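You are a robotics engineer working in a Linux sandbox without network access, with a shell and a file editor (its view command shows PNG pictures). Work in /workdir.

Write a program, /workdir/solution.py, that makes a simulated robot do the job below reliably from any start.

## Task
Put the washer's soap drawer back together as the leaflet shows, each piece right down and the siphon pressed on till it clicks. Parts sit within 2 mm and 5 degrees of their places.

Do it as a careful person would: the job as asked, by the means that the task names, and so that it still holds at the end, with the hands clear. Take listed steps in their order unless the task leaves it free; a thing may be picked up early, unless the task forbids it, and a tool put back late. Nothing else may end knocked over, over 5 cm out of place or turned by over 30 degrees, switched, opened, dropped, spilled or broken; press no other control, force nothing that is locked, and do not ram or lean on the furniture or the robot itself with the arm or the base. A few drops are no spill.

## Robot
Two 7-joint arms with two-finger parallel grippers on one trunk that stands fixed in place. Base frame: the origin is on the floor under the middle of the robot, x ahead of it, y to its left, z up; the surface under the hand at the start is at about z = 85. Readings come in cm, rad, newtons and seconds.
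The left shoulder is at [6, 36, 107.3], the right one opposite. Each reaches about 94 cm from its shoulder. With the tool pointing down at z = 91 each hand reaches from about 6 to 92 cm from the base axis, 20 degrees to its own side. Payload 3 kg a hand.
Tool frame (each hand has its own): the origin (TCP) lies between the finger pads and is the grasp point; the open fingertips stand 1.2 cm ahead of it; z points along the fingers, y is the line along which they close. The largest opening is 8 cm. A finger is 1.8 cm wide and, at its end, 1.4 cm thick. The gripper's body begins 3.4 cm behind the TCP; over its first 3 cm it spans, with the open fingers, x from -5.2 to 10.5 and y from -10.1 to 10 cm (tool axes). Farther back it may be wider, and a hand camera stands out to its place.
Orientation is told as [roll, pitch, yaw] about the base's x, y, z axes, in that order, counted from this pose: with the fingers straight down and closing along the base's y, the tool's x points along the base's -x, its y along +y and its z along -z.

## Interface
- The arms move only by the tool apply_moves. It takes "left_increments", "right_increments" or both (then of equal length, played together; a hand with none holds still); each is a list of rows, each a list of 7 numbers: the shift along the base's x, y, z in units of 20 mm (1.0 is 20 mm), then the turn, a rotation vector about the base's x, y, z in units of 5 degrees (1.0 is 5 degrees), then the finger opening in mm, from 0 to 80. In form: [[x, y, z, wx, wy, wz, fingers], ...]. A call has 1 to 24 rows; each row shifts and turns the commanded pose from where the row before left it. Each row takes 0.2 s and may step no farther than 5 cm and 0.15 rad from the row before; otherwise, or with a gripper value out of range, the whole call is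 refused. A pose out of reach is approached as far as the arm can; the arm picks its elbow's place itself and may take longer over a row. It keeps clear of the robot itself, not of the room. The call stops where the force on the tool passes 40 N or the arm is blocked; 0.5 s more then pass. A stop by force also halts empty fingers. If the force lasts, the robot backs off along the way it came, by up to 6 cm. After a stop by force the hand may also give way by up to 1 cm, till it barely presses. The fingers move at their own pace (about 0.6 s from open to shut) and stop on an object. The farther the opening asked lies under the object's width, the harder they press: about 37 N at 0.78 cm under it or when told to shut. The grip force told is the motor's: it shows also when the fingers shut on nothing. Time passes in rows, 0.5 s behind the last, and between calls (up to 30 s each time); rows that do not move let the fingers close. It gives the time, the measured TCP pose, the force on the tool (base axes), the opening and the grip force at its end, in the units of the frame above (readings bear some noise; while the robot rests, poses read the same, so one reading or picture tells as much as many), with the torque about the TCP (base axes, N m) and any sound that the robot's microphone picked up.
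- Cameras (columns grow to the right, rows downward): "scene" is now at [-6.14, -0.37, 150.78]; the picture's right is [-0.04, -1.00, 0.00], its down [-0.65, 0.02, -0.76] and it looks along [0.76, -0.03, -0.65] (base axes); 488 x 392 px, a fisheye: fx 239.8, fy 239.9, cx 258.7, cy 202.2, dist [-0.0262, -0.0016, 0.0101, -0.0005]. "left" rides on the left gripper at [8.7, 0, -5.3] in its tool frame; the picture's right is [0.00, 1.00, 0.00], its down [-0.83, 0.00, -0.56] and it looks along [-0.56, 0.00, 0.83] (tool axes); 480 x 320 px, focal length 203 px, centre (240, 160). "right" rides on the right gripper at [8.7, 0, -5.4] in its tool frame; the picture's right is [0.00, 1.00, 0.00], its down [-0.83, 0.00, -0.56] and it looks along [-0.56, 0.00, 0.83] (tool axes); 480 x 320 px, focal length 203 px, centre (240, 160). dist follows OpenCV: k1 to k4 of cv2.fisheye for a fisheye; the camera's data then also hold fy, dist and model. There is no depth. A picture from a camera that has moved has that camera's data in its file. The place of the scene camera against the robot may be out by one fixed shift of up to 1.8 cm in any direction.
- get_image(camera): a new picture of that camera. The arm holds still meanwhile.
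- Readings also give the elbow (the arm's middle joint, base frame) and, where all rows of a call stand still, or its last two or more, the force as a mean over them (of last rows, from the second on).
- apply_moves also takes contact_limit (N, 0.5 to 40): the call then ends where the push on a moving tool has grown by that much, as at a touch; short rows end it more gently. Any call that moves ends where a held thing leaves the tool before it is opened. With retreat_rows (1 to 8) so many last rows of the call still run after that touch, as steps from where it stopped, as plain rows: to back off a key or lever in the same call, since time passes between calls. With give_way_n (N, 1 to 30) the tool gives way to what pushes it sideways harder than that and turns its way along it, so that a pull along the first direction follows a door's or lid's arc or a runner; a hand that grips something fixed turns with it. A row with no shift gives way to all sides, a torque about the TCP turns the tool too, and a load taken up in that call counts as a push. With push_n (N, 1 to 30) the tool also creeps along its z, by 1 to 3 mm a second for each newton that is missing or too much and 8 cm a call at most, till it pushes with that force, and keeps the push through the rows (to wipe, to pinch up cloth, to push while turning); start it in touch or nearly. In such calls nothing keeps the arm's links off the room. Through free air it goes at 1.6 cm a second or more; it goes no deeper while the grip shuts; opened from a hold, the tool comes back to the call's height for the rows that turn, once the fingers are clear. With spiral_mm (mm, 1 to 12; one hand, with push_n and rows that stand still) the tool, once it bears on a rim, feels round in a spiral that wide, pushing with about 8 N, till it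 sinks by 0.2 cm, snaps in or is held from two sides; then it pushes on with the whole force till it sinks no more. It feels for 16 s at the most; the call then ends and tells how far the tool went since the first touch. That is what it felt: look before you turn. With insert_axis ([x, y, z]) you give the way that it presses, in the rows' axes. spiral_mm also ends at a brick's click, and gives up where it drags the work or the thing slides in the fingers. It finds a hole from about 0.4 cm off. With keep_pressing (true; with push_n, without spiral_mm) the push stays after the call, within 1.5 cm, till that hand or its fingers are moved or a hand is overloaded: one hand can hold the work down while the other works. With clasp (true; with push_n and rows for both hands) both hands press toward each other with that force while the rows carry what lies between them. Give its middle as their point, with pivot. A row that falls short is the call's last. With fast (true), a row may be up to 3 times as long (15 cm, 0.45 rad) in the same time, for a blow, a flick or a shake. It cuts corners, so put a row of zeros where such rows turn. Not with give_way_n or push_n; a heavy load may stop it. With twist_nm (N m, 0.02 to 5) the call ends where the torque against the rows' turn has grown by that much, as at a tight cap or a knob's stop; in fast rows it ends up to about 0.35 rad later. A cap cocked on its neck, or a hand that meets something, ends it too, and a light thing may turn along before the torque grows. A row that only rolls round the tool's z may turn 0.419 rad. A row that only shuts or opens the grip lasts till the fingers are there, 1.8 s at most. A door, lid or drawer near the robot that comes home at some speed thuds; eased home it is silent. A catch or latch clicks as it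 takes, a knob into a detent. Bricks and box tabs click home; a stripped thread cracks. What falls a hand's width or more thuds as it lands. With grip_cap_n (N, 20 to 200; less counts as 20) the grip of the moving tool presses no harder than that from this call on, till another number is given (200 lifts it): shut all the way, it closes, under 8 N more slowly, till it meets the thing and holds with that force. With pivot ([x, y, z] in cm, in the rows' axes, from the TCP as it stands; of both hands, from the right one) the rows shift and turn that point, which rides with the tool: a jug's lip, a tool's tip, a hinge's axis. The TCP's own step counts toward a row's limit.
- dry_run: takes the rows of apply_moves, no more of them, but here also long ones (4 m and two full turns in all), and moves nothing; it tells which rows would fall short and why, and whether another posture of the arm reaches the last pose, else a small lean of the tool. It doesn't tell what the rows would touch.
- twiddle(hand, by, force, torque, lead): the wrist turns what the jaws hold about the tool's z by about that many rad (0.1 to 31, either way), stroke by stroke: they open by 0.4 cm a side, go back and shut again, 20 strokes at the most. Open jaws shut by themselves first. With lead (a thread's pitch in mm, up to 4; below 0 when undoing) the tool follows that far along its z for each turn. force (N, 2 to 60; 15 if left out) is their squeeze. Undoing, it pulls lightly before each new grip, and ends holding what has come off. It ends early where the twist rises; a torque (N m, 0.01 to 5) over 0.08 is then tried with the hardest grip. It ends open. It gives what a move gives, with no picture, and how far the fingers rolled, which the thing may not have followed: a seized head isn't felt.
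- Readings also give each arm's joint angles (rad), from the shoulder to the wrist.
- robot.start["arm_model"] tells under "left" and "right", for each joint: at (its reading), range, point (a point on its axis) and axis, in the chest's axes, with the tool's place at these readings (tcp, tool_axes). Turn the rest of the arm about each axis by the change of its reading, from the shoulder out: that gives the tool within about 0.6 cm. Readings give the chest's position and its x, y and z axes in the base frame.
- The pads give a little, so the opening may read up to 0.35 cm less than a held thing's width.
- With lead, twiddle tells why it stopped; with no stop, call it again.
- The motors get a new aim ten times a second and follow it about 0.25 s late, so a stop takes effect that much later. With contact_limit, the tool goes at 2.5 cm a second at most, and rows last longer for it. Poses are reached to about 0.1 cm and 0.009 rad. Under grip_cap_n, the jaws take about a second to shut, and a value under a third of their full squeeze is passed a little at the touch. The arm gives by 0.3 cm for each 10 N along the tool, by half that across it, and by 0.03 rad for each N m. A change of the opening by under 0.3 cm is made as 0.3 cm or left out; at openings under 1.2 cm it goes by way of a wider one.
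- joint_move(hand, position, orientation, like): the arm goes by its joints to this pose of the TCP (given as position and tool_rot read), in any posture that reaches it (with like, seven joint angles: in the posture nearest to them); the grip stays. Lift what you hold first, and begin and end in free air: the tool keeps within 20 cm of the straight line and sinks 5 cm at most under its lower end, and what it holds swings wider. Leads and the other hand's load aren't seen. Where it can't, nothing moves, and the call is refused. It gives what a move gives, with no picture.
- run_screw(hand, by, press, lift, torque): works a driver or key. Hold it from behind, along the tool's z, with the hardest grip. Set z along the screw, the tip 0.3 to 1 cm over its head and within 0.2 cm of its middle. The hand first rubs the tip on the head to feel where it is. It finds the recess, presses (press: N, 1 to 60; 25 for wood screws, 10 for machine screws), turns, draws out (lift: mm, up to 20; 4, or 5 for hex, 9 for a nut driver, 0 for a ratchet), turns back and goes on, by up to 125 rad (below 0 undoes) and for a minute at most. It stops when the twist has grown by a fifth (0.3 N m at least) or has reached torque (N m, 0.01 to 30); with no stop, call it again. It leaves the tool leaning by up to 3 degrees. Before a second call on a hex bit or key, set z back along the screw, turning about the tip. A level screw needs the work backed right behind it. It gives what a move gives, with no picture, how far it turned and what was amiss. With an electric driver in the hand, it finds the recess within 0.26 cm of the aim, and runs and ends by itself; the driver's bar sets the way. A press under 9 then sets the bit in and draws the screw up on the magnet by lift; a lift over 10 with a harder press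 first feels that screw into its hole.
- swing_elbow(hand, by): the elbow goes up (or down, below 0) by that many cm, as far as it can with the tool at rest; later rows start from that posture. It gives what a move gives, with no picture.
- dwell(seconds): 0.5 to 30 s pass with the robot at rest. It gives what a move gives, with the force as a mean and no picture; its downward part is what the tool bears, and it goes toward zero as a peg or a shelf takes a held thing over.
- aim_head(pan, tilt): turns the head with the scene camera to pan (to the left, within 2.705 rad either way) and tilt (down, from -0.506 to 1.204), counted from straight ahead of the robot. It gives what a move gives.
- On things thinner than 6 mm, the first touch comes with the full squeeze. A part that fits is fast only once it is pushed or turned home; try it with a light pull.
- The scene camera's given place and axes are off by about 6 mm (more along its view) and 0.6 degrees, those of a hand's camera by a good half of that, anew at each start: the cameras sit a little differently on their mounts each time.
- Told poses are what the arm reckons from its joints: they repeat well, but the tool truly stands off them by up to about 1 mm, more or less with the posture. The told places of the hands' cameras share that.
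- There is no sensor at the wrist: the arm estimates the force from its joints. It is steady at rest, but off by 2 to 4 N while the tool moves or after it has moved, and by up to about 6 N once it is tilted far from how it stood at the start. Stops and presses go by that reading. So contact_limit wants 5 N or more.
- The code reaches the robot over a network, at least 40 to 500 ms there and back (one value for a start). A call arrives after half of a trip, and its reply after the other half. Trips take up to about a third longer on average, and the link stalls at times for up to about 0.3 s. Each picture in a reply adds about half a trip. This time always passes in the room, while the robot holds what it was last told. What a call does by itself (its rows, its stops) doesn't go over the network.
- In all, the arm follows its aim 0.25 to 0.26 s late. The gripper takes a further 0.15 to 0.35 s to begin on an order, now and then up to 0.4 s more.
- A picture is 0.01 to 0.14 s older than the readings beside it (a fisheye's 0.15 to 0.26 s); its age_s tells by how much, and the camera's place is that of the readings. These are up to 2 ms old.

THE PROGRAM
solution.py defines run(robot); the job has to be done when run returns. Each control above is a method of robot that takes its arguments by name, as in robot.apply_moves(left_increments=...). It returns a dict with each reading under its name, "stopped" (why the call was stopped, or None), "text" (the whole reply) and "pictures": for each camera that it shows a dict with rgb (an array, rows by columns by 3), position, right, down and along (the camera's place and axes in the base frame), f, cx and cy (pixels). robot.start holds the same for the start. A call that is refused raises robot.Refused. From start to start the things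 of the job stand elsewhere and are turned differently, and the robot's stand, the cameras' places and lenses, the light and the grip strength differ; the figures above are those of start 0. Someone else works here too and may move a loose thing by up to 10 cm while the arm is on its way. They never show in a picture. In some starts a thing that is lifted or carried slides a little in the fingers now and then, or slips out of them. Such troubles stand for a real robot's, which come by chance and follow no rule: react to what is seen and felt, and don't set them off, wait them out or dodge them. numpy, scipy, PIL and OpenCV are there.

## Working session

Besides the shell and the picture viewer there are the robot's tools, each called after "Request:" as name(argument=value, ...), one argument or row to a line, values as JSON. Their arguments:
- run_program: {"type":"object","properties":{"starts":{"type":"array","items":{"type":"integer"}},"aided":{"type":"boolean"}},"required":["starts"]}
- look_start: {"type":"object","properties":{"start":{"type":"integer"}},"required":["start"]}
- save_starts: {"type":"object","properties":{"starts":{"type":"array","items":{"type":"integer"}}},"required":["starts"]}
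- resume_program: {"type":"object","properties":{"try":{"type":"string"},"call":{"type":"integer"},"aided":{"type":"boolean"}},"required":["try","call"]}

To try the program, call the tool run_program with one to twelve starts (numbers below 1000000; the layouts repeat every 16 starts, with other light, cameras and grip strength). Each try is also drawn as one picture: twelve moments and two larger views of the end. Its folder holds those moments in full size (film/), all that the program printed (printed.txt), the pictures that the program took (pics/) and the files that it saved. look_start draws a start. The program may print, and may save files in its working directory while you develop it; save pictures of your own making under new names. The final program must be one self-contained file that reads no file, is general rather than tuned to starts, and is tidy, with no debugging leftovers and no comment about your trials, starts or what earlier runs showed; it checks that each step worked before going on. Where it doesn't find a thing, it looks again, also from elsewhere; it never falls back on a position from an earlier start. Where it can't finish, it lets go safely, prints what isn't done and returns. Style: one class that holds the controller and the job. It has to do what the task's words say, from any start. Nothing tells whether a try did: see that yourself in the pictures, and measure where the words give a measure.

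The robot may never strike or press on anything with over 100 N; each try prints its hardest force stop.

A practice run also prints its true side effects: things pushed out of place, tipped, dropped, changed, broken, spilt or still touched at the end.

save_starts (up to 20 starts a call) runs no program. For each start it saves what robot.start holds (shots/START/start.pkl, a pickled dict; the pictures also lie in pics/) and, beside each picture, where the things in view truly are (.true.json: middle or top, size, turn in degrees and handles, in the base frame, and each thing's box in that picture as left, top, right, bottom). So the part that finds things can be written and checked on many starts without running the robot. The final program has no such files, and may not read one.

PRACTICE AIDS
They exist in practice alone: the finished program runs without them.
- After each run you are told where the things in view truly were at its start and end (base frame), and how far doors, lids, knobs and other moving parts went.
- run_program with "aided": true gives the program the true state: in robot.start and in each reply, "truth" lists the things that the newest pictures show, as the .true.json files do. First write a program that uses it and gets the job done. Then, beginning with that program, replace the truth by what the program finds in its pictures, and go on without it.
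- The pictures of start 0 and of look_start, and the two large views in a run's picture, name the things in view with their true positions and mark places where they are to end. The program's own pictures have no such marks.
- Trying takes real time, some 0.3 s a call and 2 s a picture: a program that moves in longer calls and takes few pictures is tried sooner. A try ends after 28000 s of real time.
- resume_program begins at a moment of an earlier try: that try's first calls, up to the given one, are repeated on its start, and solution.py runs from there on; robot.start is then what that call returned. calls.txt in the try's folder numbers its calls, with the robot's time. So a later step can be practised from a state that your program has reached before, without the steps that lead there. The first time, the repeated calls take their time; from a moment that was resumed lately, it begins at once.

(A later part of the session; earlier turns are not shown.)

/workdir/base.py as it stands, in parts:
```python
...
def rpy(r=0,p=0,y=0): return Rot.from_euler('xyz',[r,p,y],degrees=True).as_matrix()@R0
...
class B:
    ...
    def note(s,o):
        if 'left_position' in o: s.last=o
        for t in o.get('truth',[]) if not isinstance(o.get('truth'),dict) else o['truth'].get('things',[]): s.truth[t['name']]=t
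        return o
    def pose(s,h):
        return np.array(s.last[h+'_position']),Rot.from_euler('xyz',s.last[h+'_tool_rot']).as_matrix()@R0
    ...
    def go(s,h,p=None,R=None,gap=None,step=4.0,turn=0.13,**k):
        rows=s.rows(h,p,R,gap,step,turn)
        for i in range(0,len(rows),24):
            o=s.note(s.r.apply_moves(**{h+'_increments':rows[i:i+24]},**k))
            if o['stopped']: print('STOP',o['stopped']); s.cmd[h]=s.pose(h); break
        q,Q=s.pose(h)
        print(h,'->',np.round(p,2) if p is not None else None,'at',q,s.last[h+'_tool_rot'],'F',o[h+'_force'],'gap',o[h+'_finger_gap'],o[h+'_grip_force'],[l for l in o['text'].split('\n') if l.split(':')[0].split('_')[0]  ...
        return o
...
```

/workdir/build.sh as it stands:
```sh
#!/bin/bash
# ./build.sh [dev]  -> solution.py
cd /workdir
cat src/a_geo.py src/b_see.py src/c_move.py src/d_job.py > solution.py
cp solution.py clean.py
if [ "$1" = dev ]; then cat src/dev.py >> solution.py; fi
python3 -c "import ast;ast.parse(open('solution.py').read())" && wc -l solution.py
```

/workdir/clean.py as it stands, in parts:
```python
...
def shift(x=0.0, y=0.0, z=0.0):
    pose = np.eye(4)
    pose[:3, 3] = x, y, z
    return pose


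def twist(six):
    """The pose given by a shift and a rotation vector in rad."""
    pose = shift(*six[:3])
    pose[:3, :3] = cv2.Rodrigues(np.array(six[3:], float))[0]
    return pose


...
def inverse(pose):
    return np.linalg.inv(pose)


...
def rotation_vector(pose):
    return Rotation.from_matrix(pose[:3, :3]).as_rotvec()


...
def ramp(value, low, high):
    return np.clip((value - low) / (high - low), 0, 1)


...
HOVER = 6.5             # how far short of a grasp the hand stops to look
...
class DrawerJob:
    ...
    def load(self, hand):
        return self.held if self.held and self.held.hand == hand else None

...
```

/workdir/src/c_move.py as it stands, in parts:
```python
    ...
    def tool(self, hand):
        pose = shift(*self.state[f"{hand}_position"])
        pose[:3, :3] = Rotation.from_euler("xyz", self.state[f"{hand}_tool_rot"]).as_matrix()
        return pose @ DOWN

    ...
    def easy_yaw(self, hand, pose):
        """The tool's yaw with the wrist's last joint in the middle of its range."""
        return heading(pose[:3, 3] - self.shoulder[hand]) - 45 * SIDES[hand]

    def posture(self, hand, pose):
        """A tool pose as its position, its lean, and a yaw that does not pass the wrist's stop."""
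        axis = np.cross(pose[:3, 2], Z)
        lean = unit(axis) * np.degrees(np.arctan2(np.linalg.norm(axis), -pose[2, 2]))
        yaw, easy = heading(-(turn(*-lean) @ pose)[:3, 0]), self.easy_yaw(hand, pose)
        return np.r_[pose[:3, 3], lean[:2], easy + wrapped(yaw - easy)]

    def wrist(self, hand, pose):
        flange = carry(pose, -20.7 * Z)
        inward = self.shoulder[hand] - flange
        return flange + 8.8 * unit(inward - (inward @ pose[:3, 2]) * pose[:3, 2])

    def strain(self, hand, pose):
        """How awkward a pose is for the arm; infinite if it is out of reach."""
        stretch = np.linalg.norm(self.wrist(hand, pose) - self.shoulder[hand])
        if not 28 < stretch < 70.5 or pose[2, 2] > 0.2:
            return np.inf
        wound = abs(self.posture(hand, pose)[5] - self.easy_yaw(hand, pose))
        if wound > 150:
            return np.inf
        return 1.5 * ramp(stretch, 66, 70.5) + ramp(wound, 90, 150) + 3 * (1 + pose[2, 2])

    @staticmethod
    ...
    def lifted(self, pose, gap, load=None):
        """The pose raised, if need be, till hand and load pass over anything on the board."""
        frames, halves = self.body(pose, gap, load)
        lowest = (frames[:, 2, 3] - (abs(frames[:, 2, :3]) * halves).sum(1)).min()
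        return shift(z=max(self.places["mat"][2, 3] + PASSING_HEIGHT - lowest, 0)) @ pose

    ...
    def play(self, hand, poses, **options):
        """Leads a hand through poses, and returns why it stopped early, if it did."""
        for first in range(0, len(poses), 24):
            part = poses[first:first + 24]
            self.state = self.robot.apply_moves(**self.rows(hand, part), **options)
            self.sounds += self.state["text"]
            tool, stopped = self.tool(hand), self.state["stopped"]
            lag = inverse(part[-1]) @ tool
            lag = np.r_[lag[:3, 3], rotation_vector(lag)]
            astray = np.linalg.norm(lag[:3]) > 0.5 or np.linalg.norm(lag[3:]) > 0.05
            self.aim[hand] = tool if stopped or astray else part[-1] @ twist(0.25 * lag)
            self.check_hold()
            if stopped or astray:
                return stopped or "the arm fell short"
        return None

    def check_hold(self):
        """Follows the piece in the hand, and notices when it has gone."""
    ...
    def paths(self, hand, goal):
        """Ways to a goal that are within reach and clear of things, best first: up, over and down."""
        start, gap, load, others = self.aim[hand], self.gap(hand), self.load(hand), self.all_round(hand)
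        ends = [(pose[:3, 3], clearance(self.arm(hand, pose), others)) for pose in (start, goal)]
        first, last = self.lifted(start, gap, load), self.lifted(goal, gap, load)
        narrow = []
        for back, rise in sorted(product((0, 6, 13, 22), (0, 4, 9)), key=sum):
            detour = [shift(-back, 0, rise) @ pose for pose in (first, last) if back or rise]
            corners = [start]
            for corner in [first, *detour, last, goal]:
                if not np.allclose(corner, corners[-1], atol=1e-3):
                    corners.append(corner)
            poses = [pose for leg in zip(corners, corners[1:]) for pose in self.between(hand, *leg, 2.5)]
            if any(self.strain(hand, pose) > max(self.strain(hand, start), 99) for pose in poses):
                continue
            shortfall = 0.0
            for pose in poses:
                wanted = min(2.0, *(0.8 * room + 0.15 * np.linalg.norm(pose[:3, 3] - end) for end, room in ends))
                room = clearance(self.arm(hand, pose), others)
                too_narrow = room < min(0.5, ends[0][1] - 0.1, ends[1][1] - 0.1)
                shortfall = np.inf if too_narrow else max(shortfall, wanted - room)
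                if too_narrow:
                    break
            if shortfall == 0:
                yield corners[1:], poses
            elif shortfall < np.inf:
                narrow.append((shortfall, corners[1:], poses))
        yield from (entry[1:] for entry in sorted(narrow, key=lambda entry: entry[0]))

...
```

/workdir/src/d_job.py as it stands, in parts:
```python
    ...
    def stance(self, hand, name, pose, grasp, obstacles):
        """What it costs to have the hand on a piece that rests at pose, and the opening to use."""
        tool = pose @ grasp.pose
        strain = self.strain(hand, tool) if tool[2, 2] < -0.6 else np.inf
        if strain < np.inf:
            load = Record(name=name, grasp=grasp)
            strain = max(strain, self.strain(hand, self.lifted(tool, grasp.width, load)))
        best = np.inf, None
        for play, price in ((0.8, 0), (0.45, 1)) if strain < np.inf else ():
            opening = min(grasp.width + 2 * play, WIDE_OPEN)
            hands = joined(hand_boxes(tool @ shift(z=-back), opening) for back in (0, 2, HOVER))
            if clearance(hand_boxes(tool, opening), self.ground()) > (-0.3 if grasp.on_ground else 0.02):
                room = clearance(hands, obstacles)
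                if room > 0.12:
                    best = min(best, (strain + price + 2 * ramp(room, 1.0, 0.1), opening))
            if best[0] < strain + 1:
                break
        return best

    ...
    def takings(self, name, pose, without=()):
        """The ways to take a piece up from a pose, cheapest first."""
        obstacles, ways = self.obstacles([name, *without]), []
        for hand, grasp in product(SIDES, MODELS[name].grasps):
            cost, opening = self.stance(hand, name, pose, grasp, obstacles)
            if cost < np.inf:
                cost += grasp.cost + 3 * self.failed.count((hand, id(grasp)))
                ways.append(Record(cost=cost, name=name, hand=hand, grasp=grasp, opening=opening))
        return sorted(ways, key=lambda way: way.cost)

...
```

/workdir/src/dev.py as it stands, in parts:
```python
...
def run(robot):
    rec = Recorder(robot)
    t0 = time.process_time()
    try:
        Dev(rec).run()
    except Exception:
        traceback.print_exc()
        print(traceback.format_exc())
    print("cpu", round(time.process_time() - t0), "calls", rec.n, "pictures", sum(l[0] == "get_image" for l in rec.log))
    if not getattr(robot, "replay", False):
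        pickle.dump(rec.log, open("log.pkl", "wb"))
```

```bash
cd /workdir && head -95 runs/008_start0/printed.txt | cut -c1-220
```

```text
   #7 fit 2x1 0.71 mat [54.87 -3.86 86.3 ] yaw -90.0 tilt 0.0 | err [-0.63  0.14  0.1 ] yaw -90.0 tilt 0 age 4
   #51 fit 3x12 0.40 shell [55.51 -5.32 88.73] yaw -89.9 tilt 0.3 | err [ 0.01 -0.12  0.13] yaw -90.0 tilt 0 age 0
  mounts {'left': array([ 0.12, -0.1 , -0.06,  0.33,  0.22,  0.17]), 'right': array([-0.04,  0.42,  0.5 ,  0.13,  0.2 , -0.08])} {'left': array([0.93, 0.95, 0.98], dtype=float32), 'right': array([0.93, 0.93, 0.92], dtype
     mat [55.58 -4.02 86.11] yaw -90.1 tilt 0.1 | err [ 0.08 -0.02 -0.09] yaw -90.0 tilt 0 age 0 0.76
     shell [55.55 -5.19 88.49] yaw -90.1 tilt 0.4 | err [ 0.05  0.01 -0.11] yaw -90.0 tilt 0 age 0 0.82
   #51 fit 1x12 0.82 gate [50.39 11.61 89.35] yaw -90.6 tilt 0.3 | err [ 0.09  0.11 -0.05] yaw -90.0 tilt 0 age 0
   #51 fit 1x12 0.59 divider [58.9  11.5  89.32] yaw -90.2 tilt 0.8 | err [ 0.1  -0.   -0.08] yaw -90.0 tilt 0 age 0
   #51 fit 7x12 0.77 front [50.05 19.81 89.5 ] yaw 134.5 tilt 0.3 | err [ 0.15  0.11 -0.1 ] yaw 135.0 tilt 0 age 0
   #51 fit 7x12 0.71 cover [ 66.3  -31.98  86.71] yaw 20.3 tilt 13.6 | err [ 0.1  -0.08 -0.09] yaw 20.0 tilt 13 age 0
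   #51 fit 7x12 0.81 siphon [ 53.32 -24.99  87.  ] yaw -11.7 tilt 90.0 | err [ 0.02  0.01 -0.  ] yaw 168.0 tilt 90 age 0
  mounts {'left': array([ 0.1 , -0.11, -0.07,  0.31,  0.21,  0.16]), 'right': array([-0.04,  0.42,  0.5 ,  0.13,  0.2 , -0.07])} {'left': array([0.93, 0.95, 0.98], dtype=float32), 'right': array([0.93, 0.93, 0.92], dtype
     mat [55.57 -4.   86.11] yaw -90.1 tilt 0.1 | err [ 0.07  0.   -0.09] yaw -90.0 tilt 0 age 0 0.89
     shell [55.55 -5.2  88.48] yaw -90.1 tilt 0.5 | err [ 0.05  0.   -0.12] yaw -90.0 tilt 0 age 0 0.82
     gate [50.37 11.58 89.38] yaw -90.4 tilt 0.5 | err [ 0.07  0.08 -0.02] yaw -90.0 tilt 0 age 0 0.86
     divider [58.91 11.52 89.35] yaw -90.3 tilt 0.2 | err [ 0.11  0.02 -0.05] yaw -90.0 tilt 0 age 0 0.64
     front [50.04 19.79 89.5 ] yaw 134.7 tilt 0.3 | err [ 0.14  0.09 -0.1 ] yaw 135.0 tilt 0 age 0 0.82
     cover [ 66.3  -31.95  86.74] yaw 20.2 tilt 13.4 | err [ 0.1  -0.05 -0.06] yaw 20.0 tilt 13 age 0 0.72
     siphon [ 53.34 -24.97  86.98] yaw -11.7 tilt 90.1 | err [ 0.04  0.03 -0.02] yaw 168.0 tilt 90 age 0 0.84
#51 t=76 PICK gate left cost 0.0 open 1.9 w 0.3 [50.38 11.56 92.18  0.48  0.09 -0.39] in piece [0.  0.  6.1] [ 0.  0. -1.]
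   #57 fit 1x1 0.79 gate [50.31 11.59 89.38] yaw -90.1 tilt 0.1 | err [ 0.01  0.09 -0.02] yaw -90.0 tilt 0 age 0
   #60 left [50.36, 11.58, 92.19] F[-1.2, 2.5, 0.1] gap 1.89 
#63 t=108 INSERT gate left [53.16 -8.69 92.48 -0.06 -0.31 -0.1 ] 1.9000000000000001
   #71 fit 1x2 0.83 gate [53.12 -8.59 96.2 ] yaw -90.3 tilt 0.4 | err [ 0.02  0.11 -0.  ] yaw -90.0 tilt 0 age 0
   hold change [-0.1   0.09  0.02] [0.07 0.63 0.05] | gate [53.17 -8.59 96.23] yaw -90.3 tilt 0.4 | err [0.07 0.11 0.03] yaw -90.0 tilt 0 age 0
         shell [55.59 -5.12 88.5 ] yaw -90.2 tilt 0.6 | err [ 0.09  0.08 -0.1 ] yaw -90.0 tilt 0 age 0 0.79
   #73 left [53.05, -8.65, 93.1] F[0.1, 0.8, 1.5] gap 0.24 
   #74 left [53.05, -8.7, 92.64] F[0.2, 2.0, 1.2] gap 0.24 stopped in row 9 (left hand): the force on the tool changed by as much as was asked; the commanded pose now lies on the row's line, as far along as the tool got
   #78 fit 1x2 0.70 gate [53.09 -8.59 89.68] yaw -90.2 tilt 1.2 | err [ 0.09  0.11 -0.12] yaw -90.0 tilt 0 age 0
#78 t=129 PICK divider left cost 0.0 open 1.9 w 0.3 [58.91 11.51 92.15  0.19  0.   -0.28] in piece [0.  0.  6.1] [ 0.  0. -1.]
   #85 fit 1x1 0.72 divider [59.04 11.57 89.35] yaw -90.2 tilt 0.2 | err [ 0.24  0.07 -0.05] yaw -90.0 tilt 0 age 0
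   #88 left [58.98, 11.56, 92.19] F[0.3, 1.0, 1.2] gap 1.93 
#91 t=150 INSERT divider left [58.49 -5.13 92.56 -0.03 -0.56 -0.22] 1.9000000000000001
   #98 fit 1x2 0.63 divider [58.43 -5.02 96.21] yaw -90.5 tilt 1.5 | err [ 0.13  0.08 -0.09] yaw -90.0 tilt 1 age 0
   hold change [0.15 0.14 0.04] [ 0.11 -1.18  0.01] | divider [58.43 -5.02 96.28] yaw -90.4 tilt 1.8 | err [ 0.13  0.08 -0.02] yaw -90.0 tilt 1 age 0
         shell [55.54 -5.12 88.53] yaw -90.1 tilt 0.4 | err [ 0.04  0.08 -0.07] yaw -90.0 tilt 0 age 0 0.84
   #100 left [58.59, -5.29, 93.22] F[0.1, 0.2, -1.2] gap 0.24 
   #101 left [58.57, -5.28, 92.64] F[-1.6, 0.9, 1.3] gap 0.24 stopped in row 8 (left hand): the force on the tool changed by as much as was asked; the commanded pose now lies on the row's line, as far along as the tool g
   #105 fit 1x2 0.41 divider [58.54 -5.13 89.56] yaw -89.9 tilt 0.7 | err [ 0.24  0.07 -0.24] yaw -90.0 tilt 0 age 0
#105 t=170 PICK siphon right cost 0.1 open 3.4 w 1.8 [ 52.89 -27.13  87.62 -14.74   3.06  78.27] in piece [-0.64  0.    1.19] [ 0.97  0.   -0.26]
   #112 fit 1x1 0.77 siphon [ 53.36 -25.02  86.97] yaw -11.9 tilt 90.1 | err [ 0.06 -0.02 -0.03] yaw 168.0 tilt 90 age 0
   #115 right [52.92, -27.22, 87.65] F[-1.1, 0.6, 1.0] gap 3.39 
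#118 t=191 HANDOVER [35.57 -2.1  96.28 30.02 -0.   90.  ] [ 35.57   2.1   99.64 -30.02  -0.   -90.  ]
   #128 fit 1x2 0.61 siphon [35.68 -0.01 97.46] yaw -0.2 tilt 45.8 | err [ 0.08 -0.01 -0.04] yaw -107.0 tilt 45 age 0
   hold change [-0.07 -0.08 -0.02] [-0.01  0.56  0.16] | siphon [35.68 -0.01 97.46] yaw -0.2 tilt 45.8 | err [ 0.08 -0.01 -0.04] yaw -107.0 tilt 45 age 0
   #131 left [35.68, 2.13, 99.7] F[-1.1, 0.2, -1.0] gap 3.22 
#140 t=226 INSERT siphon left [  58.45  -12.42   92.94   12.91   -7.86 -120.04] 3.0
   #152 fit 1x2 0.75 siphon [ 58.47 -12.41  94.82] yaw -29.9 tilt 1.4 | err [ 0.07 -0.01 -0.18] yaw -133.0 tilt 1 age 0
   hold change [-0.1   0.08  0.17] [0.38 1.   0.11] | siphon [ 58.5  -12.4   94.86] yaw -29.9 tilt 1.2 | err [ 0.1   0.   -0.14] yaw -133.0 tilt 1 age 0
         shell [55.53 -5.11 88.54] yaw -90.2 tilt 0.6 | err [ 0.13  0.09 -0.06] yaw -90.0 tilt 0 age 0 0.73
   #154 left [58.33, -12.37, 93.81] F[0.0, 4.1, 1.4] gap 1.29 
   #155 left [58.35, -12.42, 93.36] F[-1.9, 3.2, 0.5] gap 1.29 stopped in row 9 (left hand): the force on the tool changed by as much as was asked; the commanded pose now lies on the row's line, as far along as the tool 
   #156 left [58.34, -12.38, 93.24] F[-1.2, 0.8, 21.1] gap 1.29 heard: snap
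siphon: the left hand was stopped: the arm fell short
#158 t=260 PICK cover right cost 1.2 open 2.4 w 0.8 [ 64.31 -32.99  88.04  18.01 -12.39 197.63] in piece [0.   2.27 2.49] [ 0.   -0.34 -0.94]
cover: the right hand has no free way
#163 t=270 PICK cover right cost 4.2 open 2.4 w 0.8 [ 64.31 -32.99  88.04  18.01 -12.39 197.63] in piece [0.   2.27 2.49] [ 0.   -0.34 -0.94]
cover: the right hand has no free way
#163 t=270 PICK cover right cost 7.2 open 2.4 w 0.8 [ 64.31 -32.99  88.04  18.01 -12.39 197.63] in piece [0.   2.27 2.49] [ 0.   -0.34 -0.94]
cover: the right hand has no free way
#163 t=270 PICK cover right cost 10.2 open 2.4 w 0.8 [ 64.31 -32.99  88.04  18.01 -12.39 197.63] in piece [0.   2.27 2.49] [ 0.   -0.34 -0.94]
cover: the right hand has no free way
#163 t=270 PICK cover right cost 13.2 open 2.4 w 0.8 [ 64.31 -32.99  88.04  18.01 -12.39 197.63] in piece [0.   2.27 2.49] [ 0.   -0.34 -0.94]
cover: the right hand has no free way
#163 t=270 PICK cover right cost 16.2 open 2.4 w 0.8 [ 64.31 -32.99  88.04  18.01 -12.39 197.63] in piece [0.   2.27 2.49] [ 0.   -0.34 -0.94]
cover: the right hand has no free way
#163 t=270 PICK cover right cost 19.2 open 2.4 w 0.8 [ 64.31 -32.99  88.04  18.01 -12.39 197.63] in piece [0.   2.27 2.49] [ 0.   -0.34 -0.94]
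cover: the right hand has no free way
#163 t=270 PICK cover right cost 22.2 open 2.4 w 0.8 [ 64.31 -32.99  88.04  18.01 -12.39 197.63] in piece [0.   2.27 2.49] [ 0.   -0.34 -0.94]
cover: the right hand has no free way
#163 t=270 PICK cover right cost 25.2 open 2.4 w 0.8 [ 64.31 -32.99  88.04  18.01 -12.39 197.63] in piece [0.   2.27 2.49] [ 0.   -0.34 -0.94]
cover: the right hand has no free way
#163 t=270 PICK cover right cost 28.2 open 2.4 w 0.8 [ 64.31 -32.99  88.04  18.01 -12.39 197.63] in piece [0.   2.27 2.49] [ 0.   -0.34 -0.94]
cover: the right hand has no free way
#163 t=270 PICK cover right cost 31.2 open 2.4 w 0.8 [ 64.31 -32.99  88.04  18.01 -12.39 197.63] in piece [0.   2.27 2.49] [ 0.   -0.34 -0.94]
cover: the right hand has no free way
#163 t=270 PICK cover right cost 34.2 open 2.4 w 0.8 [ 64.31 -32.99  88.04  18.01 -12.39 197.63] in piece [0.   2.27 2.49] [ 0.   -0.34 -0.94]
cover: the right hand has no free way
#163 t=270 PICK cover right cost 37.2 open 2.4 w 0.8 [ 64.31 -32.99  88.04  18.01 -12.39 197.63] in piece [0.   2.27 2.49] [ 0.   -0.34 -0.94]
cover: the right hand has no free way
#163 t=270 PICK cover right cost 40.2 open 2.4 w 0.8 [ 64.31 -32.99  88.04  18.01 -12.39 197.63] in piece [0.   2.27 2.49] [ 0.   -0.34 -0.94]
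cover: the right hand has no free way
#163 t=270 PICK cover right cost 43.2 open 2.4 w 0.8 [ 64.31 -32.99  88.04  18.01 -12.39 197.63] in piece [0.   2.27 2.49] [ 0.   -0.34 -0.94]
cover: the right hand has no free way
#163 t=270 PICK cover right cost 46.2 open 2.4 w 0.8 [ 64.31 -32.99  88.04  18.01 -12.39 197.63] in piece [0.   2.27 2.49] [ 0.   -0.34 -0.94]
cover: the right hand has no free way
#163 t=270 PICK cover right cost 49.2 open 2.4 w 0.8 [ 64.31 -32.99  88.04  18.01 -12.39 197.63] in piece [0.   2.27 2.49] [ 0.   -0.34 -0.94]
cover: the right hand has no free way
#163 t=270 PICK cover right cost 52.2 open 2.4 w 0.8 [ 64.31 -32.99  88.04  18.01 -12.39 197.63] in piece [0.   2.27 2.49] [ 0.   -0.34 -0.94]
cover: the right hand has no free way
#163 t=270 PICK cover right cost 55.2 open 2.4 w 0.8 [ 64.31 -32.99  88.04  18.01 -12.39 197.63] in piece [0.   2.27 2.49] [ 0.   -0.34 -0.94]
cover: the right hand has no free way
#163 t=270 PICK cover right cost 58.2 open 2.4 w 0.8 [ 64.31 -32.99  88.04  18.01 -12.39 197.63] in piece [0.   2.27 2.49] [ 0.   -0.34 -0.94]
cover: the right hand has no free way
#163 t=270 PICK cover right cost 61.2 open 2.4 w 0.8 [ 64.31 -32.99  88.04  18.01 -12.39 197.63] in piece [0.   2.27 2.49] [ 0.   -0.34 -0.94]
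cover: the right hand has no free way
```

View /workdir/runs/008_start0/film.png

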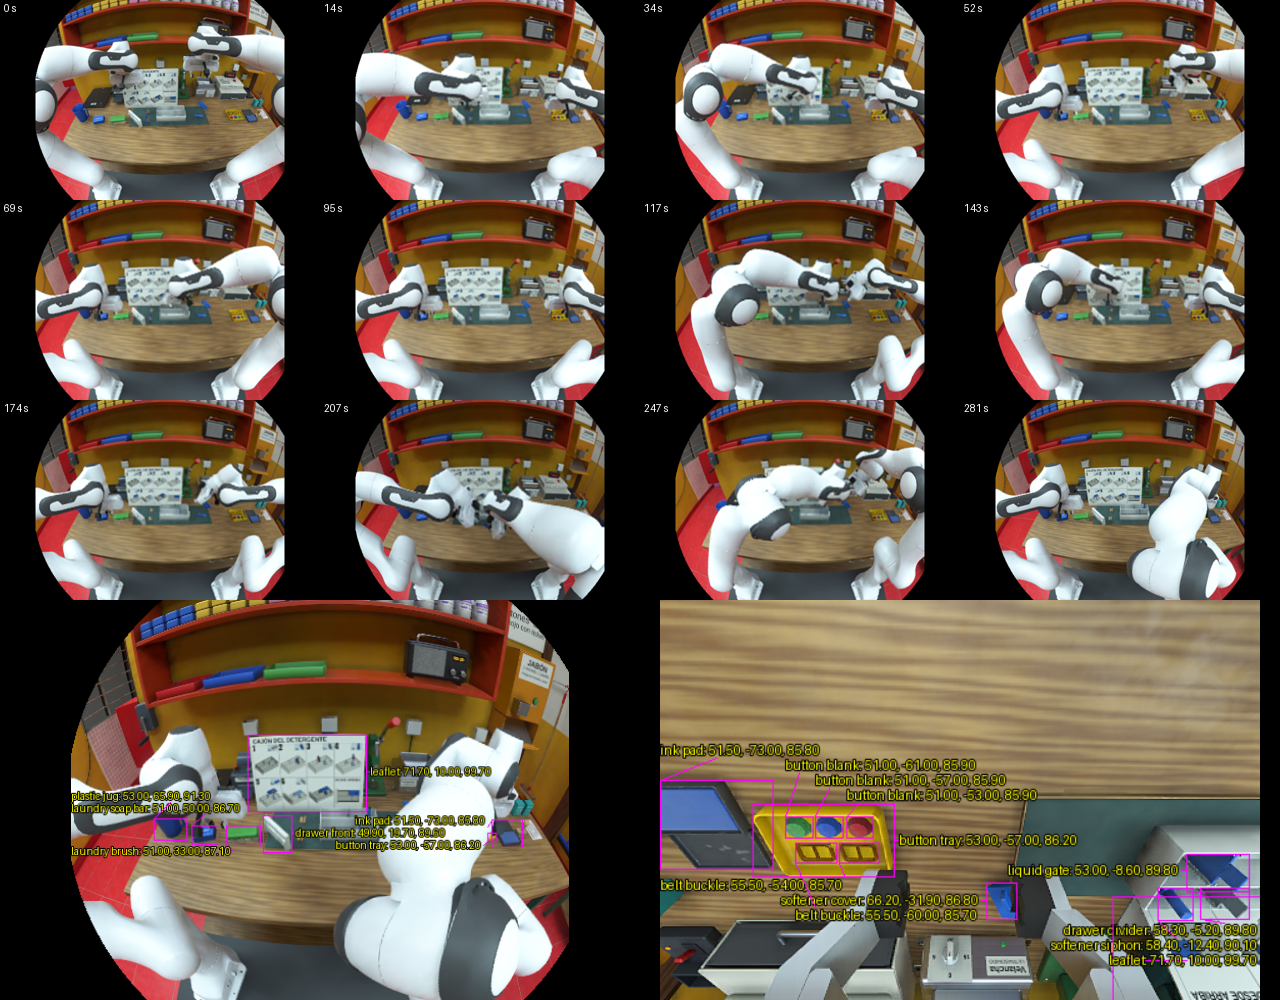

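```bash
cd /workdir
cat > lg.py <<'EOF'
import pickle,sys,numpy as np
from scipy.spatial.transform import Rotation as Rot
np.set_printoptions(precision=2,suppress=True,linewidth=200)
log=pickle.load(open(sys.argv[1]+'/log.pkl','rb'))
a,b=int(sys.argv[2]),int(sys.argv[3]); hs=sys.argv[4:] or ['left','right']
cmd={h:(np.array(log[0][2][h+'_position']),Rot.from_euler('xyz',log[0][2][h+'_tool_rot'])) for h in('left','right')}
for i,(n,k,o) in enumerate(log):
    if n!='apply_moves': continue
    h='left' if 'left_increments' in k else 'right'
    p,R=cmd[h]
    for r in k[h+'_increments']:
        p=p+2*np.array(r[:3]); R=Rot.from_rotvec(np.radians(5*np.array(r[3:6])))*R
    q,Q=np.array(o[h+'_position']),Rot.from_euler('xyz',o[h+'_tool_rot'])
    if a<=i<=b and h in hs: print(i,h[0],len(k[h+'_increments']),q,np.degrees(o[h+'_tool_rot']).round(0),'lag',q-p,np.degrees((Q*R.inv()).as_rotvec()),'elb',np.round(o[h+'_elbow']),'q',np.degrees(o[h+'_joint angles']).round(0),'STOP' if o['stopped'] else '')
    cmd[h]=(q,Q) if o['stopped'] else (p,R)
EOF
python3 lg.py runs/008_start0 0 170 right | cut -c1-190; python3 - <<'EOF'
import pickle
log=pickle.load(open('/workdir/runs/008_start0/log.pkl','rb'))
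print(log[156][2]['text']); print(log[156][2].keys())
EOF
```

```text
Traceback (most recent call last):
  File "/workdir/lg.py", line 4, in <module>
    log=pickle.load(open(sys.argv[1]+'/log.pkl','rb'))
                    ~~~~^^^^^^^^^^^^^^^^^^^^^^^^^^^^^
FileNotFoundError: [Errno 2] No such file or directory: 'runs/008_start0/log.pkl'
Traceback (most recent call last):
  File "<stdin>", line 2, in <module>
FileNotFoundError: [Errno 2] No such file or directory: '/workdir/runs/008_start0/log.pkl'
```

```bash
cd /workdir && ls -la runs/008_start0 runs/008_start0/pics | head -30; head -20 runs/008_start0/calls.txt | cut -c1-250; ls -la runs/006_start11 | head; df -h /workdir | tail -1
```

```text
runs/008_start0:
total 1620
drwxr-xr-x 4 agent agent    4096 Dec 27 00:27 .
drwxr-xr-x 9 agent agent    4096 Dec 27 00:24 ..
-rw-r--r-- 1 agent agent    3621 Jan  1  1970 calls.txt
drwxr-xr-x 2 agent agent    4096 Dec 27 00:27 film
-rw-r--r-- 1 agent agent 1550296 Jan  1  1970 film.png
drwxr-xr-x 2 agent agent    4096 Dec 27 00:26 pics
-rw-r--r-- 1 agent agent   10609 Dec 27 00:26 printed.txt
-rw-r--r-- 1 agent agent   70797 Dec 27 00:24 solution.py

runs/008_start0/pics:
total 7492
drwxr-xr-x 2 agent agent   4096 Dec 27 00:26 .
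drwxr-xr-x 4 agent agent   4096 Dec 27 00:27 ..
-rw-r--r-- 1 agent agent    193 Jan  1  1970 000_left.json
-rw-r--r-- 1 agent agent 242190 Jan  1  1970 000_left.png
-rw-r--r-- 1 agent agent    194 Jan  1  1970 000_right.json
-rw-r--r-- 1 agent agent 225446 Jan  1  1970 000_right.png
-rw-r--r-- 1 agent agent    275 Jan  1  1970 000_scene.json
-rw-r--r-- 1 agent agent 319235 Jan  1  1970 000_scene.png
-rw-r--r-- 1 agent agent    271 Jan  1  1970 008_scene.json
-rw-r--r-- 1 agent agent 322102 Jan  1  1970 008_scene.png
-rw-r--r-- 1 agent agent    190 Jan  1  1970 013_left.json
-rw-r--r-- 1 agent agent 238040 Jan  1  1970 013_left.png
-rw-r--r-- 1 agent agent    195 Jan  1  1970 017_left.json
-rw-r--r-- 1 agent agent 251787 Jan  1  1970 017_left.png
-rw-r--r-- 1 agent agent    196 Jan  1  1970 023_left.json
-rw-r--r-- 1 agent agent 248527 Jan  1  1970 023_left.png
-rw-r--r-- 1 agent agent    196 Jan  1  1970 026_left.json
1 1.6 s apply_moves
2 3.5 s apply_moves
3 5.1 s apply_moves
4 7.1 s apply_moves
5 8.2 s aim_head
6 9.3 s dwell
7 9.3 s get_image
8 9.7 s dry_run
9 11.4 s apply_moves
10 11.6 s dry_run
11 14.3 s apply_moves
12 14.4 s get_image
13 14.6 s dry_run
14 19.3 s apply_moves
15 19.4 s get_image
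16 19.6 s dry_run
17 25.0 s apply_moves
18 26.1 s apply_moves
19 26.2 s get_image
20 26.4 s dry_run
total 16156
drwxr-xr-x 4 agent agent    4096 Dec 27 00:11 .
drwxr-xr-x 9 agent agent    4096 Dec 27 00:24 ..
-rw-r--r-- 1 agent agent  464735 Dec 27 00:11 c_done.pkl
-rw-r--r-- 1 agent agent  464786 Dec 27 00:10 c_grip.pkl
-rw-r--r-- 1 agent agent  464772 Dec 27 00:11 c_in.pkl
-rw-r--r-- 1 agent agent  464735 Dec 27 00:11 c_over.pkl
-rw-r--r-- 1 agent agent  464292 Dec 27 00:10 c_side.pkl
-rw-r--r-- 1 agent agent  464860 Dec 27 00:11 c_sideL.pkl
-rw-r--r-- 1 agent agent  464077 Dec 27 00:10 c_top.pkl
/dev/vda        252G  1.5G   80G   2% /
```

```bash
cd /workdir && cat > e6.py <<'EOF'

def run(robot):
    b=B(robot); h='right'
    def st(tag):
        o=b.last; print('   ',tag,o[h+'_position'],np.degrees(o[h+'_tool_rot']).round(),'elb',np.round(o[h+'_elbow']),np.degrees(o[h+'_joint angles']).round())
    b.go('left',[40,38,110],rpy()); b.go(h,[40,-38,110],rpy()); st('park')
    b.go(h,[30,-38,175],rpy()); st('far')
    o=b.note(robot.apply_moves(right_increments=[[0,0,-1,0,0,0,80]]*10)); st('down 20'); print(o['text'][-300:])
    b.cmd[h]=b.pose(h); b.go(h,[40,-38,110],rpy()); st('park')
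    b.cmd[h]=b.pose(h); b.go(h,[40,-38,110],rpy()); st('park')
    b.go(h,[35.5,-2,97],rpy(0,-30,90)); st('meet')
    b.go(h,[40,-38,110],rpy()); st('park')
    b.go(h,[40,-38,110],rpy(0,0,100)); st('100')
    b.go(h,[40,-38,110],rpy(0,0,195)); st('195')
    b.go(h,[40,-38,110],rpy(0,0,100)); st('100')
    b.go(h,[40,-38,110],rpy()); st('park')
    b.go(h,[40,-38,110],rpy(0,0,-100)); st('-100')
    b.go(h,[40,-38,110],rpy()); st('park')
    for by in (-8,30,30):
        try:
            o=b.note(robot.swing_elbow(hand=h,by=by)); st('swing %d'%by); print(o['text'][-200:])
        except Exception as e: print(e)
    try:
        o=b.note(robot.joint_move(hand=h,position=[40,-38,110],orientation=[0,0,0],like=robot.start['right_joint angles'])); st('joint'); print(o['text'][-200:])
    except Exception as e: print(e)
EOF
cat base.py e6.py > solution.py
python3 - <<'EOF'
p='/workdir/src/dev.py'; s=open(p).read()
s=s.replace("""        pickle.dump(rec.log, open("log.pkl", "wb"))""","""        slim = [(n, k, dict(o, pictures={c: dict(p, rgb=None) for c, p in (o.get("pictures") or {}).items()})) for n, k, o in rec.log]
        pickle.dump(slim, open("log.pkl", "wb"))""")
open(p,'w').write(s)
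EOF
```

```text
(no output)
```

Request:
run_program(
  starts=[0],
  aided=true,
)

```text
start 0: the program ran to its end; ended at 46 s after 18 calls; force stops 0; side effects: none; picture: runs/009_start0/film.png
truly, at the start (base frame, cm): liquid gate middle [50.3, 11.5, 89.4], turned -90.0 degrees; drawer divider middle [58.8, 11.5, 89.4], turned -90.0 degrees; softener cover middle [66.2, -31.9, 86.8], turned 20.0 degrees; drawer front middle [49.9, 19.7, 89.6], turned 135.0 degrees; softener siphon middle [53.3, -25.0, 87.0], turned 168.0 degrees; button press lever middle [79.3, -20.1, 114.2], turned to -0.0 degrees (shut 0.0, open 45.0); leaflet middle [71.7, 10.0, 99.7], turned -90.0 degrees; laundry brush middle [51.0, 33.0, 87.1], turned -80.0 degrees; press ram middle [80.0, -17.0, 99.8], slid to -0.0 (shut 0.0, open 5.2); soap drawer shell middle [55.5, -5.2, 88.6], turned -90.0 degrees; drawer kit board middle [55.5, -4.0, 86.2], turned -90.0 degrees; laundry soap bar middle [51.0, 50.0, 86.7], turned -75.0 degrees; ultrasonic timer middle [75.7, -41.5, 89.6], turned to 0.0 degrees (shut 0.0, open 270.0); laundry scale tare button middle [68.7, 54.6, 88.1], slid to -0.0 (shut 0.0, open 0.2)
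truly, at the end (base frame, cm): liquid gate middle [50.3, 11.5, 89.4], turned -90.0 degrees; drawer divider middle [58.8, 11.5, 89.4], turned -90.0 degrees; softener cover middle [66.2, -31.9, 86.8], turned 20.0 degrees; drawer front middle [49.9, 19.7, 89.6], turned 135.0 degrees; softener siphon middle [53.3, -25.0, 87.0], turned 168.0 degrees; laundry brush middle [51.0, 33.0, 87.1], turned -80.0 degrees; laundry soap bar middle [51.0, 50.0, 86.7], turned -75.0 degrees; button blank middle [51.0, -53.0, 85.9], turned -90.0 degrees; button blank middle [51.0, -57.0, 85.9], turned -90.0 degrees; belt buckle middle [55.5, -54.0, 85.7], turned -90.0 degrees; button tray middle [53.0, -57.0, 86.2], turned -90.0 degrees; button blank middle [51.0, -61.0, 85.9], turned -90.0 degrees; belt buckle middle [55.5, -60.0, 85.7], turned -90.0 degrees; plastic jug middle [53.0, 65.9, 91.3], turned 90.0 degrees; laundry scale tare button middle [68.7, 54.6, 88.1], slid to -0.0 (shut 0.0, open 0.2); ultrasonic timer middle [75.7, -41.5, 89.6], turned to 0.0 degrees (shut 0.0, open 270.0)
truly, parts that move: button press lever turns from 0 (shut) to 45 (open) degrees: -0 at the start, -0 to -0 on the way, -0 at the end; press ram slides from 0 (shut) to 52 (open) mm: -0 at the start, -0 to -0 on the way, -0 at the end; ultrasonic timer turns from 0 (shut) to 270 (open) degrees: 0 at the start, 0 to 0 on the way, 0 at the end; laundry scale tare button slides from 0 (shut) to 2 (open) mm: -0 at the start, -0 to -0 on the way, -0 at the end
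6 -38.02 110.03] [-0.002, -0.007, 1.747] F [-3.3, -1.3, -0.4] gap 8.01 0.1 []
    100 [40.06, -38.02, 110.03] [ -0.  -0. 100.] elb [ -7. -48. 135.] [ 31. -45. -30. 149. -21.  73. -84.]
right -> [ 40 -38 110] at [ 40.06 -38.03 110.02] [0.0, -0.003, -2.876] F [-2.1, -0.1, 2.0] gap 8.01 0.1 []
    195 [40.06, -38.03, 110.02] [   0.   -0. -165.] elb [ -3. -58. 129.] [  53.  -57.  -45.  147.  -36.   83. -164.]
right -> [ 40 -38 110] at [ 40.05 -38.02 110.06] [0.0, -0.008, 1.744] F [-1.3, 0.2, -0.1] gap 8.01 0.1 []
    100 [40.05, -38.02, 110.06] [  0.  -0. 100.] elb [ -7. -48. 135.] [ 31. -45. -29. 149. -21.  73. -84.]
right -> [ 40 -38 110] at [ 40.04 -37.97 110.01] [-0.002, -0.006, -0.005] F [-0.1, 1.3, -0.1] gap 8.01 0.0 []
    park [40.04, -37.97, 110.01] [-0. -0. -0.] elb [ -8. -39. 137.] [  8. -40. -10. 151.  -7.  69.   3.]
right -> [ 40 -38 110] at [ 40.13 -38.01 110.08] [-0.005, -0.01, -1.75] F [-1.9, -0.4, 0.3] gap 8.01 0.0 []
    -100 [40.13, -38.01, 110.08] [  -0.   -1. -100.] elb [ -7. -31. 137.] [-14. -39.  10. 150.   6.  69.  91.]
right -> [ 40 -38 110] at [ 40.1  -38.01 110.05] [0.0, -0.009, 0.005] F [-1.6, -0.8, 1.1] gap 8.01 0.1 []
    park [40.1, -38.01, 110.05] [ 0. -1.  0.] elb [ -8. -39. 137.] [  8. -40. -10. 151.  -7.  69.   2.]
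    swing -8 [40.04, -38.06, 110.04] [-0. -1.  0.] elb [ -3. -59. 128.] [ 55. -59. -45. 148. -38.  83.  32.]
56, 0.564]
right_elbow: [-3.2, -59.2, 128.41]
chest position: [0.04, -0.04, 107.31]
chest axes: [[1.0, 0.0001, -0.0002], [-0.0001, 1.0, 0.0005], [0.0002, -0.0005, 1.0]]
head pan, tilt: [-0.037, 0.709]
    swing 30 [40.05, -38.03, 110.03] [ 0. -1.  0.] elb [ -8. -36. 137.] [ -1. -39.  -2. 151.  -1.  68.  -2.]
t hand out of reach, approached as far as the arm can: row 1
chest position: [0.01, 0.03, 107.31]
chest axes: [[1.0, 0.0, 0.0], [0.0, 1.0, -0.0002], [0.0, 0.0002, 1.0]]
head pan, tilt: [-0.037, 0.709]
    swing 30 [40.05, -38.04, 110.05] [ 0. -1.  0.] elb [ -8. -36. 137.] [ -1. -39.  -2. 151.  -1.  68.  -2.]
1]
right hand out of reach, approached as far as the arm can: row 1
chest position: [0.01, 0.01, 107.31]
chest axes: [[1.0, 0.0, 0.0], [0.0, 1.0, 0.0], [0.0, 0.0, 1.0]]
head pan, tilt: [-0.037, 0.709]
    joint [40.03, -38.05, 110.03] [0. 0. 0.] elb [ -6. -28. 136.] [-25. -41.  18. 150.  13.  70. -15.]
, 0.222, 1.223, -0.265]
right_elbow: [-6.49, -27.51, 136.19]
chest position: [0.01, 0.01, 107.31]
chest axes: [[1.0, 0.0, 0.0], [0.0, 1.0, 0.0001], [0.0, -0.0001, 1.0]]
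head pan, tilt: [-0.037, 0.709]
```

```bash
cd /workdir && grep -v '^right ->\|^left ->' runs/009_start0/printed.txt | head -24 | cut -c1-200; grep '^right ->' runs/009_start0/printed.txt | head -4 | cut -c1-300
```

```text
    park [40.01, -38.0, 109.98] [ 0. -0.  0.] elb [ -8. -38. 137.] [  3. -39.  -6. 151.  -4.  69.   0.]
    far [32.87, -38.05, 156.18] [0. 0. 0.] elb [ 15. -37. 139.] [  2.   2.  -8.  23.   1. 155.  -5.]
    down 20 [32.84, -37.99, 136.14] [0. 0. 0.] elb [ -9. -39. 136.] [  8. -43.  -6. 113.  -4. 110.   2.]
joint angles: [0.143, -0.749, -0.105, 1.969, -0.077, 1.92, 0.042]
right_elbow: [-9.23, -39.11, 136.02]
right joints allow a turn about the tool's z of: [4.363, -6.109]
chest position: [0.01, 0.01, 107.31]
chest axes: [[1.0, 0.0, 0.0], [0.0, 1.0, 0.0], [0.0, 0.0, 1.0]]
head pan, tilt: [-0.037, 0.709]
    park [39.95, -38.0, 110.01] [0. 0. 0.] elb [ -7. -39. 137.] [  8. -39. -10. 150.  -7.  69.   3.]
    park [39.96, -37.99, 110.03] [ 0. -1.  0.] elb [ -8. -39. 137.] [  8. -40. -10. 151.  -7.  69.   3.]
    meet [35.49, -1.94, 97.04] [ -0. -30.  90.] elb [ 11. -39. 139.] [ 86. -17. -39. 157.  36.  17. -76.]
    park [40.03, -38.04, 110.03] [-0. -0.  0.] elb [ -8. -40. 137.] [  8. -40. -10. 151.  -7.  69.   3.]
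    100 [40.06, -38.02, 110.03] [ -0.  -0. 100.] elb [ -7. -48. 135.] [ 31. -45. -30. 149. -21.  73. -84.]
    195 [40.06, -38.03, 110.02] [   0.   -0. -165.] elb [ -3. -58. 129.] [  53.  -57.  -45.  147.  -36.   83. -164.]
    100 [40.05, -38.02, 110.06] [  0.  -0. 100.] elb [ -7. -48. 135.] [ 31. -45. -29. 149. -21.  73. -84.]
    park [40.04, -37.97, 110.01] [-0. -0. -0.] elb [ -8. -39. 137.] [  8. -40. -10. 151.  -7.  69.   3.]
    -100 [40.13, -38.01, 110.08] [  -0.   -1. -100.] elb [ -7. -31. 137.] [-14. -39.  10. 150.   6.  69.  91.]
    park [40.1, -38.01, 110.05] [ 0. -1.  0.] elb [ -8. -39. 137.] [  8. -40. -10. 151.  -7.  69.   2.]
    swing -8 [40.04, -38.06, 110.04] [-0. -1.  0.] elb [ -3. -59. 128.] [ 55. -59. -45. 148. -38.  83.  32.]
56, 0.564]
right_elbow: [-3.2, -59.2, 128.41]
chest position: [0.04, -0.04, 107.31]
chest axes: [[1.0, 0.0001, -0.0002], [-0.0001, 1.0, 0.0005], [0.0002, -0.0005, 1.0]]
right -> [ 40 -38 110] at [ 40.01 -38.   109.98] [0.002, -0.002, 0.0] F [0.6, 0.9, 1.6] gap 8.01 0.0 []
right -> [ 30 -38 175] at [ 32.87 -38.05 156.18] [0.0, 0.0, 0.0] F [-1.7, 0.7, 0.4] gap 8.01 0.0 ['right hand out of reach, approached as far as the arm can: row 13 (row 13: the arm is stretched; short by 3.5 cm and 0.0 rad)']
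right -> [ 40 -38 110] at [ 39.95 -38.   110.01] [0.0, 0.004, 0.0] F [-0.6, -0.2, 0.8] gap 8.01 0.0 []
right -> [ 40 -38 110] at [ 39.96 -37.99 110.03] [0.0, -0.009, 0.0] F [-0.7, 0.4, 0.7] gap 8.01 0.0 []
```

```bash
cd /workdir
python3 - <<'EOF'
p='/workdir/src/c_move.py'; s=open(p).read()
s=s.replace('''    def strain(self, hand, pose):
        """How awkward a pose is for the arm; infinite if it is out of reach."""
        stretch = np.linalg.norm(self.wrist(hand, pose) - self.shoulder[hand])
        if not 28 < stretch < 70.5 or pose[2, 2] > 0.2:
            return np.inf
        wound = abs(self.posture(hand, pose)[5] - self.easy_yaw(hand, pose))
        if wound > 150:
            return np.inf
        return 1.5 * ramp(stretch, 66, 70.5) + ramp(wound, 90, 150) + 3 * (1 + pose[2, 2])
''','''    def strain(self, hand, pose, reserve=1.0):
        """How awkward a pose is for the arm; infinite if it is out of reach. Plans keep a reserve."""
        stretch = np.linalg.norm(self.wrist(hand, pose) - self.shoulder[hand])
        if not 22 + 3 * reserve < stretch < 71.4 - reserve or pose[2, 2] > 0.4 - 0.2 * reserve:
            return np.inf
        wound = abs(self.posture(hand, pose)[5] - self.easy_yaw(hand, pose))
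        if wound > 178 - 16 * reserve:
            return np.inf
        return 1.5 * ramp(stretch, 66, 70.5) + 2 * ramp(wound, 90, 165) + 3 * (1 + pose[2, 2])
''')
s=s.replace('''            tool, stopped = self.tool(hand), self.state["stopped"]
            lag = inverse(part[-1]) @ tool
            lag = np.r_[lag[:3, 3], rotation_vector(lag)]
            astray = np.linalg.norm(lag[:3]) > 0.5 or np.linalg.norm(lag[3:]) > 0.05
            self.aim[hand] = tool if stopped or astray else part[-1] @ twist(0.25 * lag)
            self.check_hold()
            if stopped or astray:
                return stopped or "the arm fell short"
''','''            stopped = self.state["stopped"] or ("out of reach" if "out of reach" in self.state["text"] else None)
            lag = inverse(part[-1]) @ self.tool(hand)
            share = 1.0 if stopped else 0.0 if "contact_limit" in options else 0.2
            self.aim[hand] = part[-1] @ twist(share * np.r_[lag[:3, 3], rotation_vector(lag)])
            self.check_hold()
            if stopped:
                return stopped
''')
s=s.replace("if any(self.strain(hand, pose) > max(self.strain(hand, start), 99) for pose in poses):","if any(self.strain(hand, pose, reserve=0) == np.inf for pose in poses):")
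open(p,'w').write(s)
p='/workdir/src/d_job.py'; s=open(p).read()
s=s.replace('''            load = Record(name=name, grasp=grasp)
            strain = max(strain, self.strain(hand, self.lifted(tool, grasp.width, load)))
''','''            above = [self.lifted(tool, grasp.width, Record(name=name, grasp=grasp)),
                     self.lifted(tool @ shift(z=-HOVER), grasp.width)]
            strain = max(strain, *(self.strain(hand, other) for other in above))
''')
s=s.replace('''            if cost < np.inf:
                cost += grasp.cost + 3 * self.failed.count((hand, id(grasp)))
''','''            failures = self.failed.count((hand, id(grasp)))
            if cost < np.inf and failures < 2:
                cost += grasp.cost + 3 * failures
''')
open(p,'w').write(s)
EOF
./build.sh dev
```

```text
1376 solution.py
```

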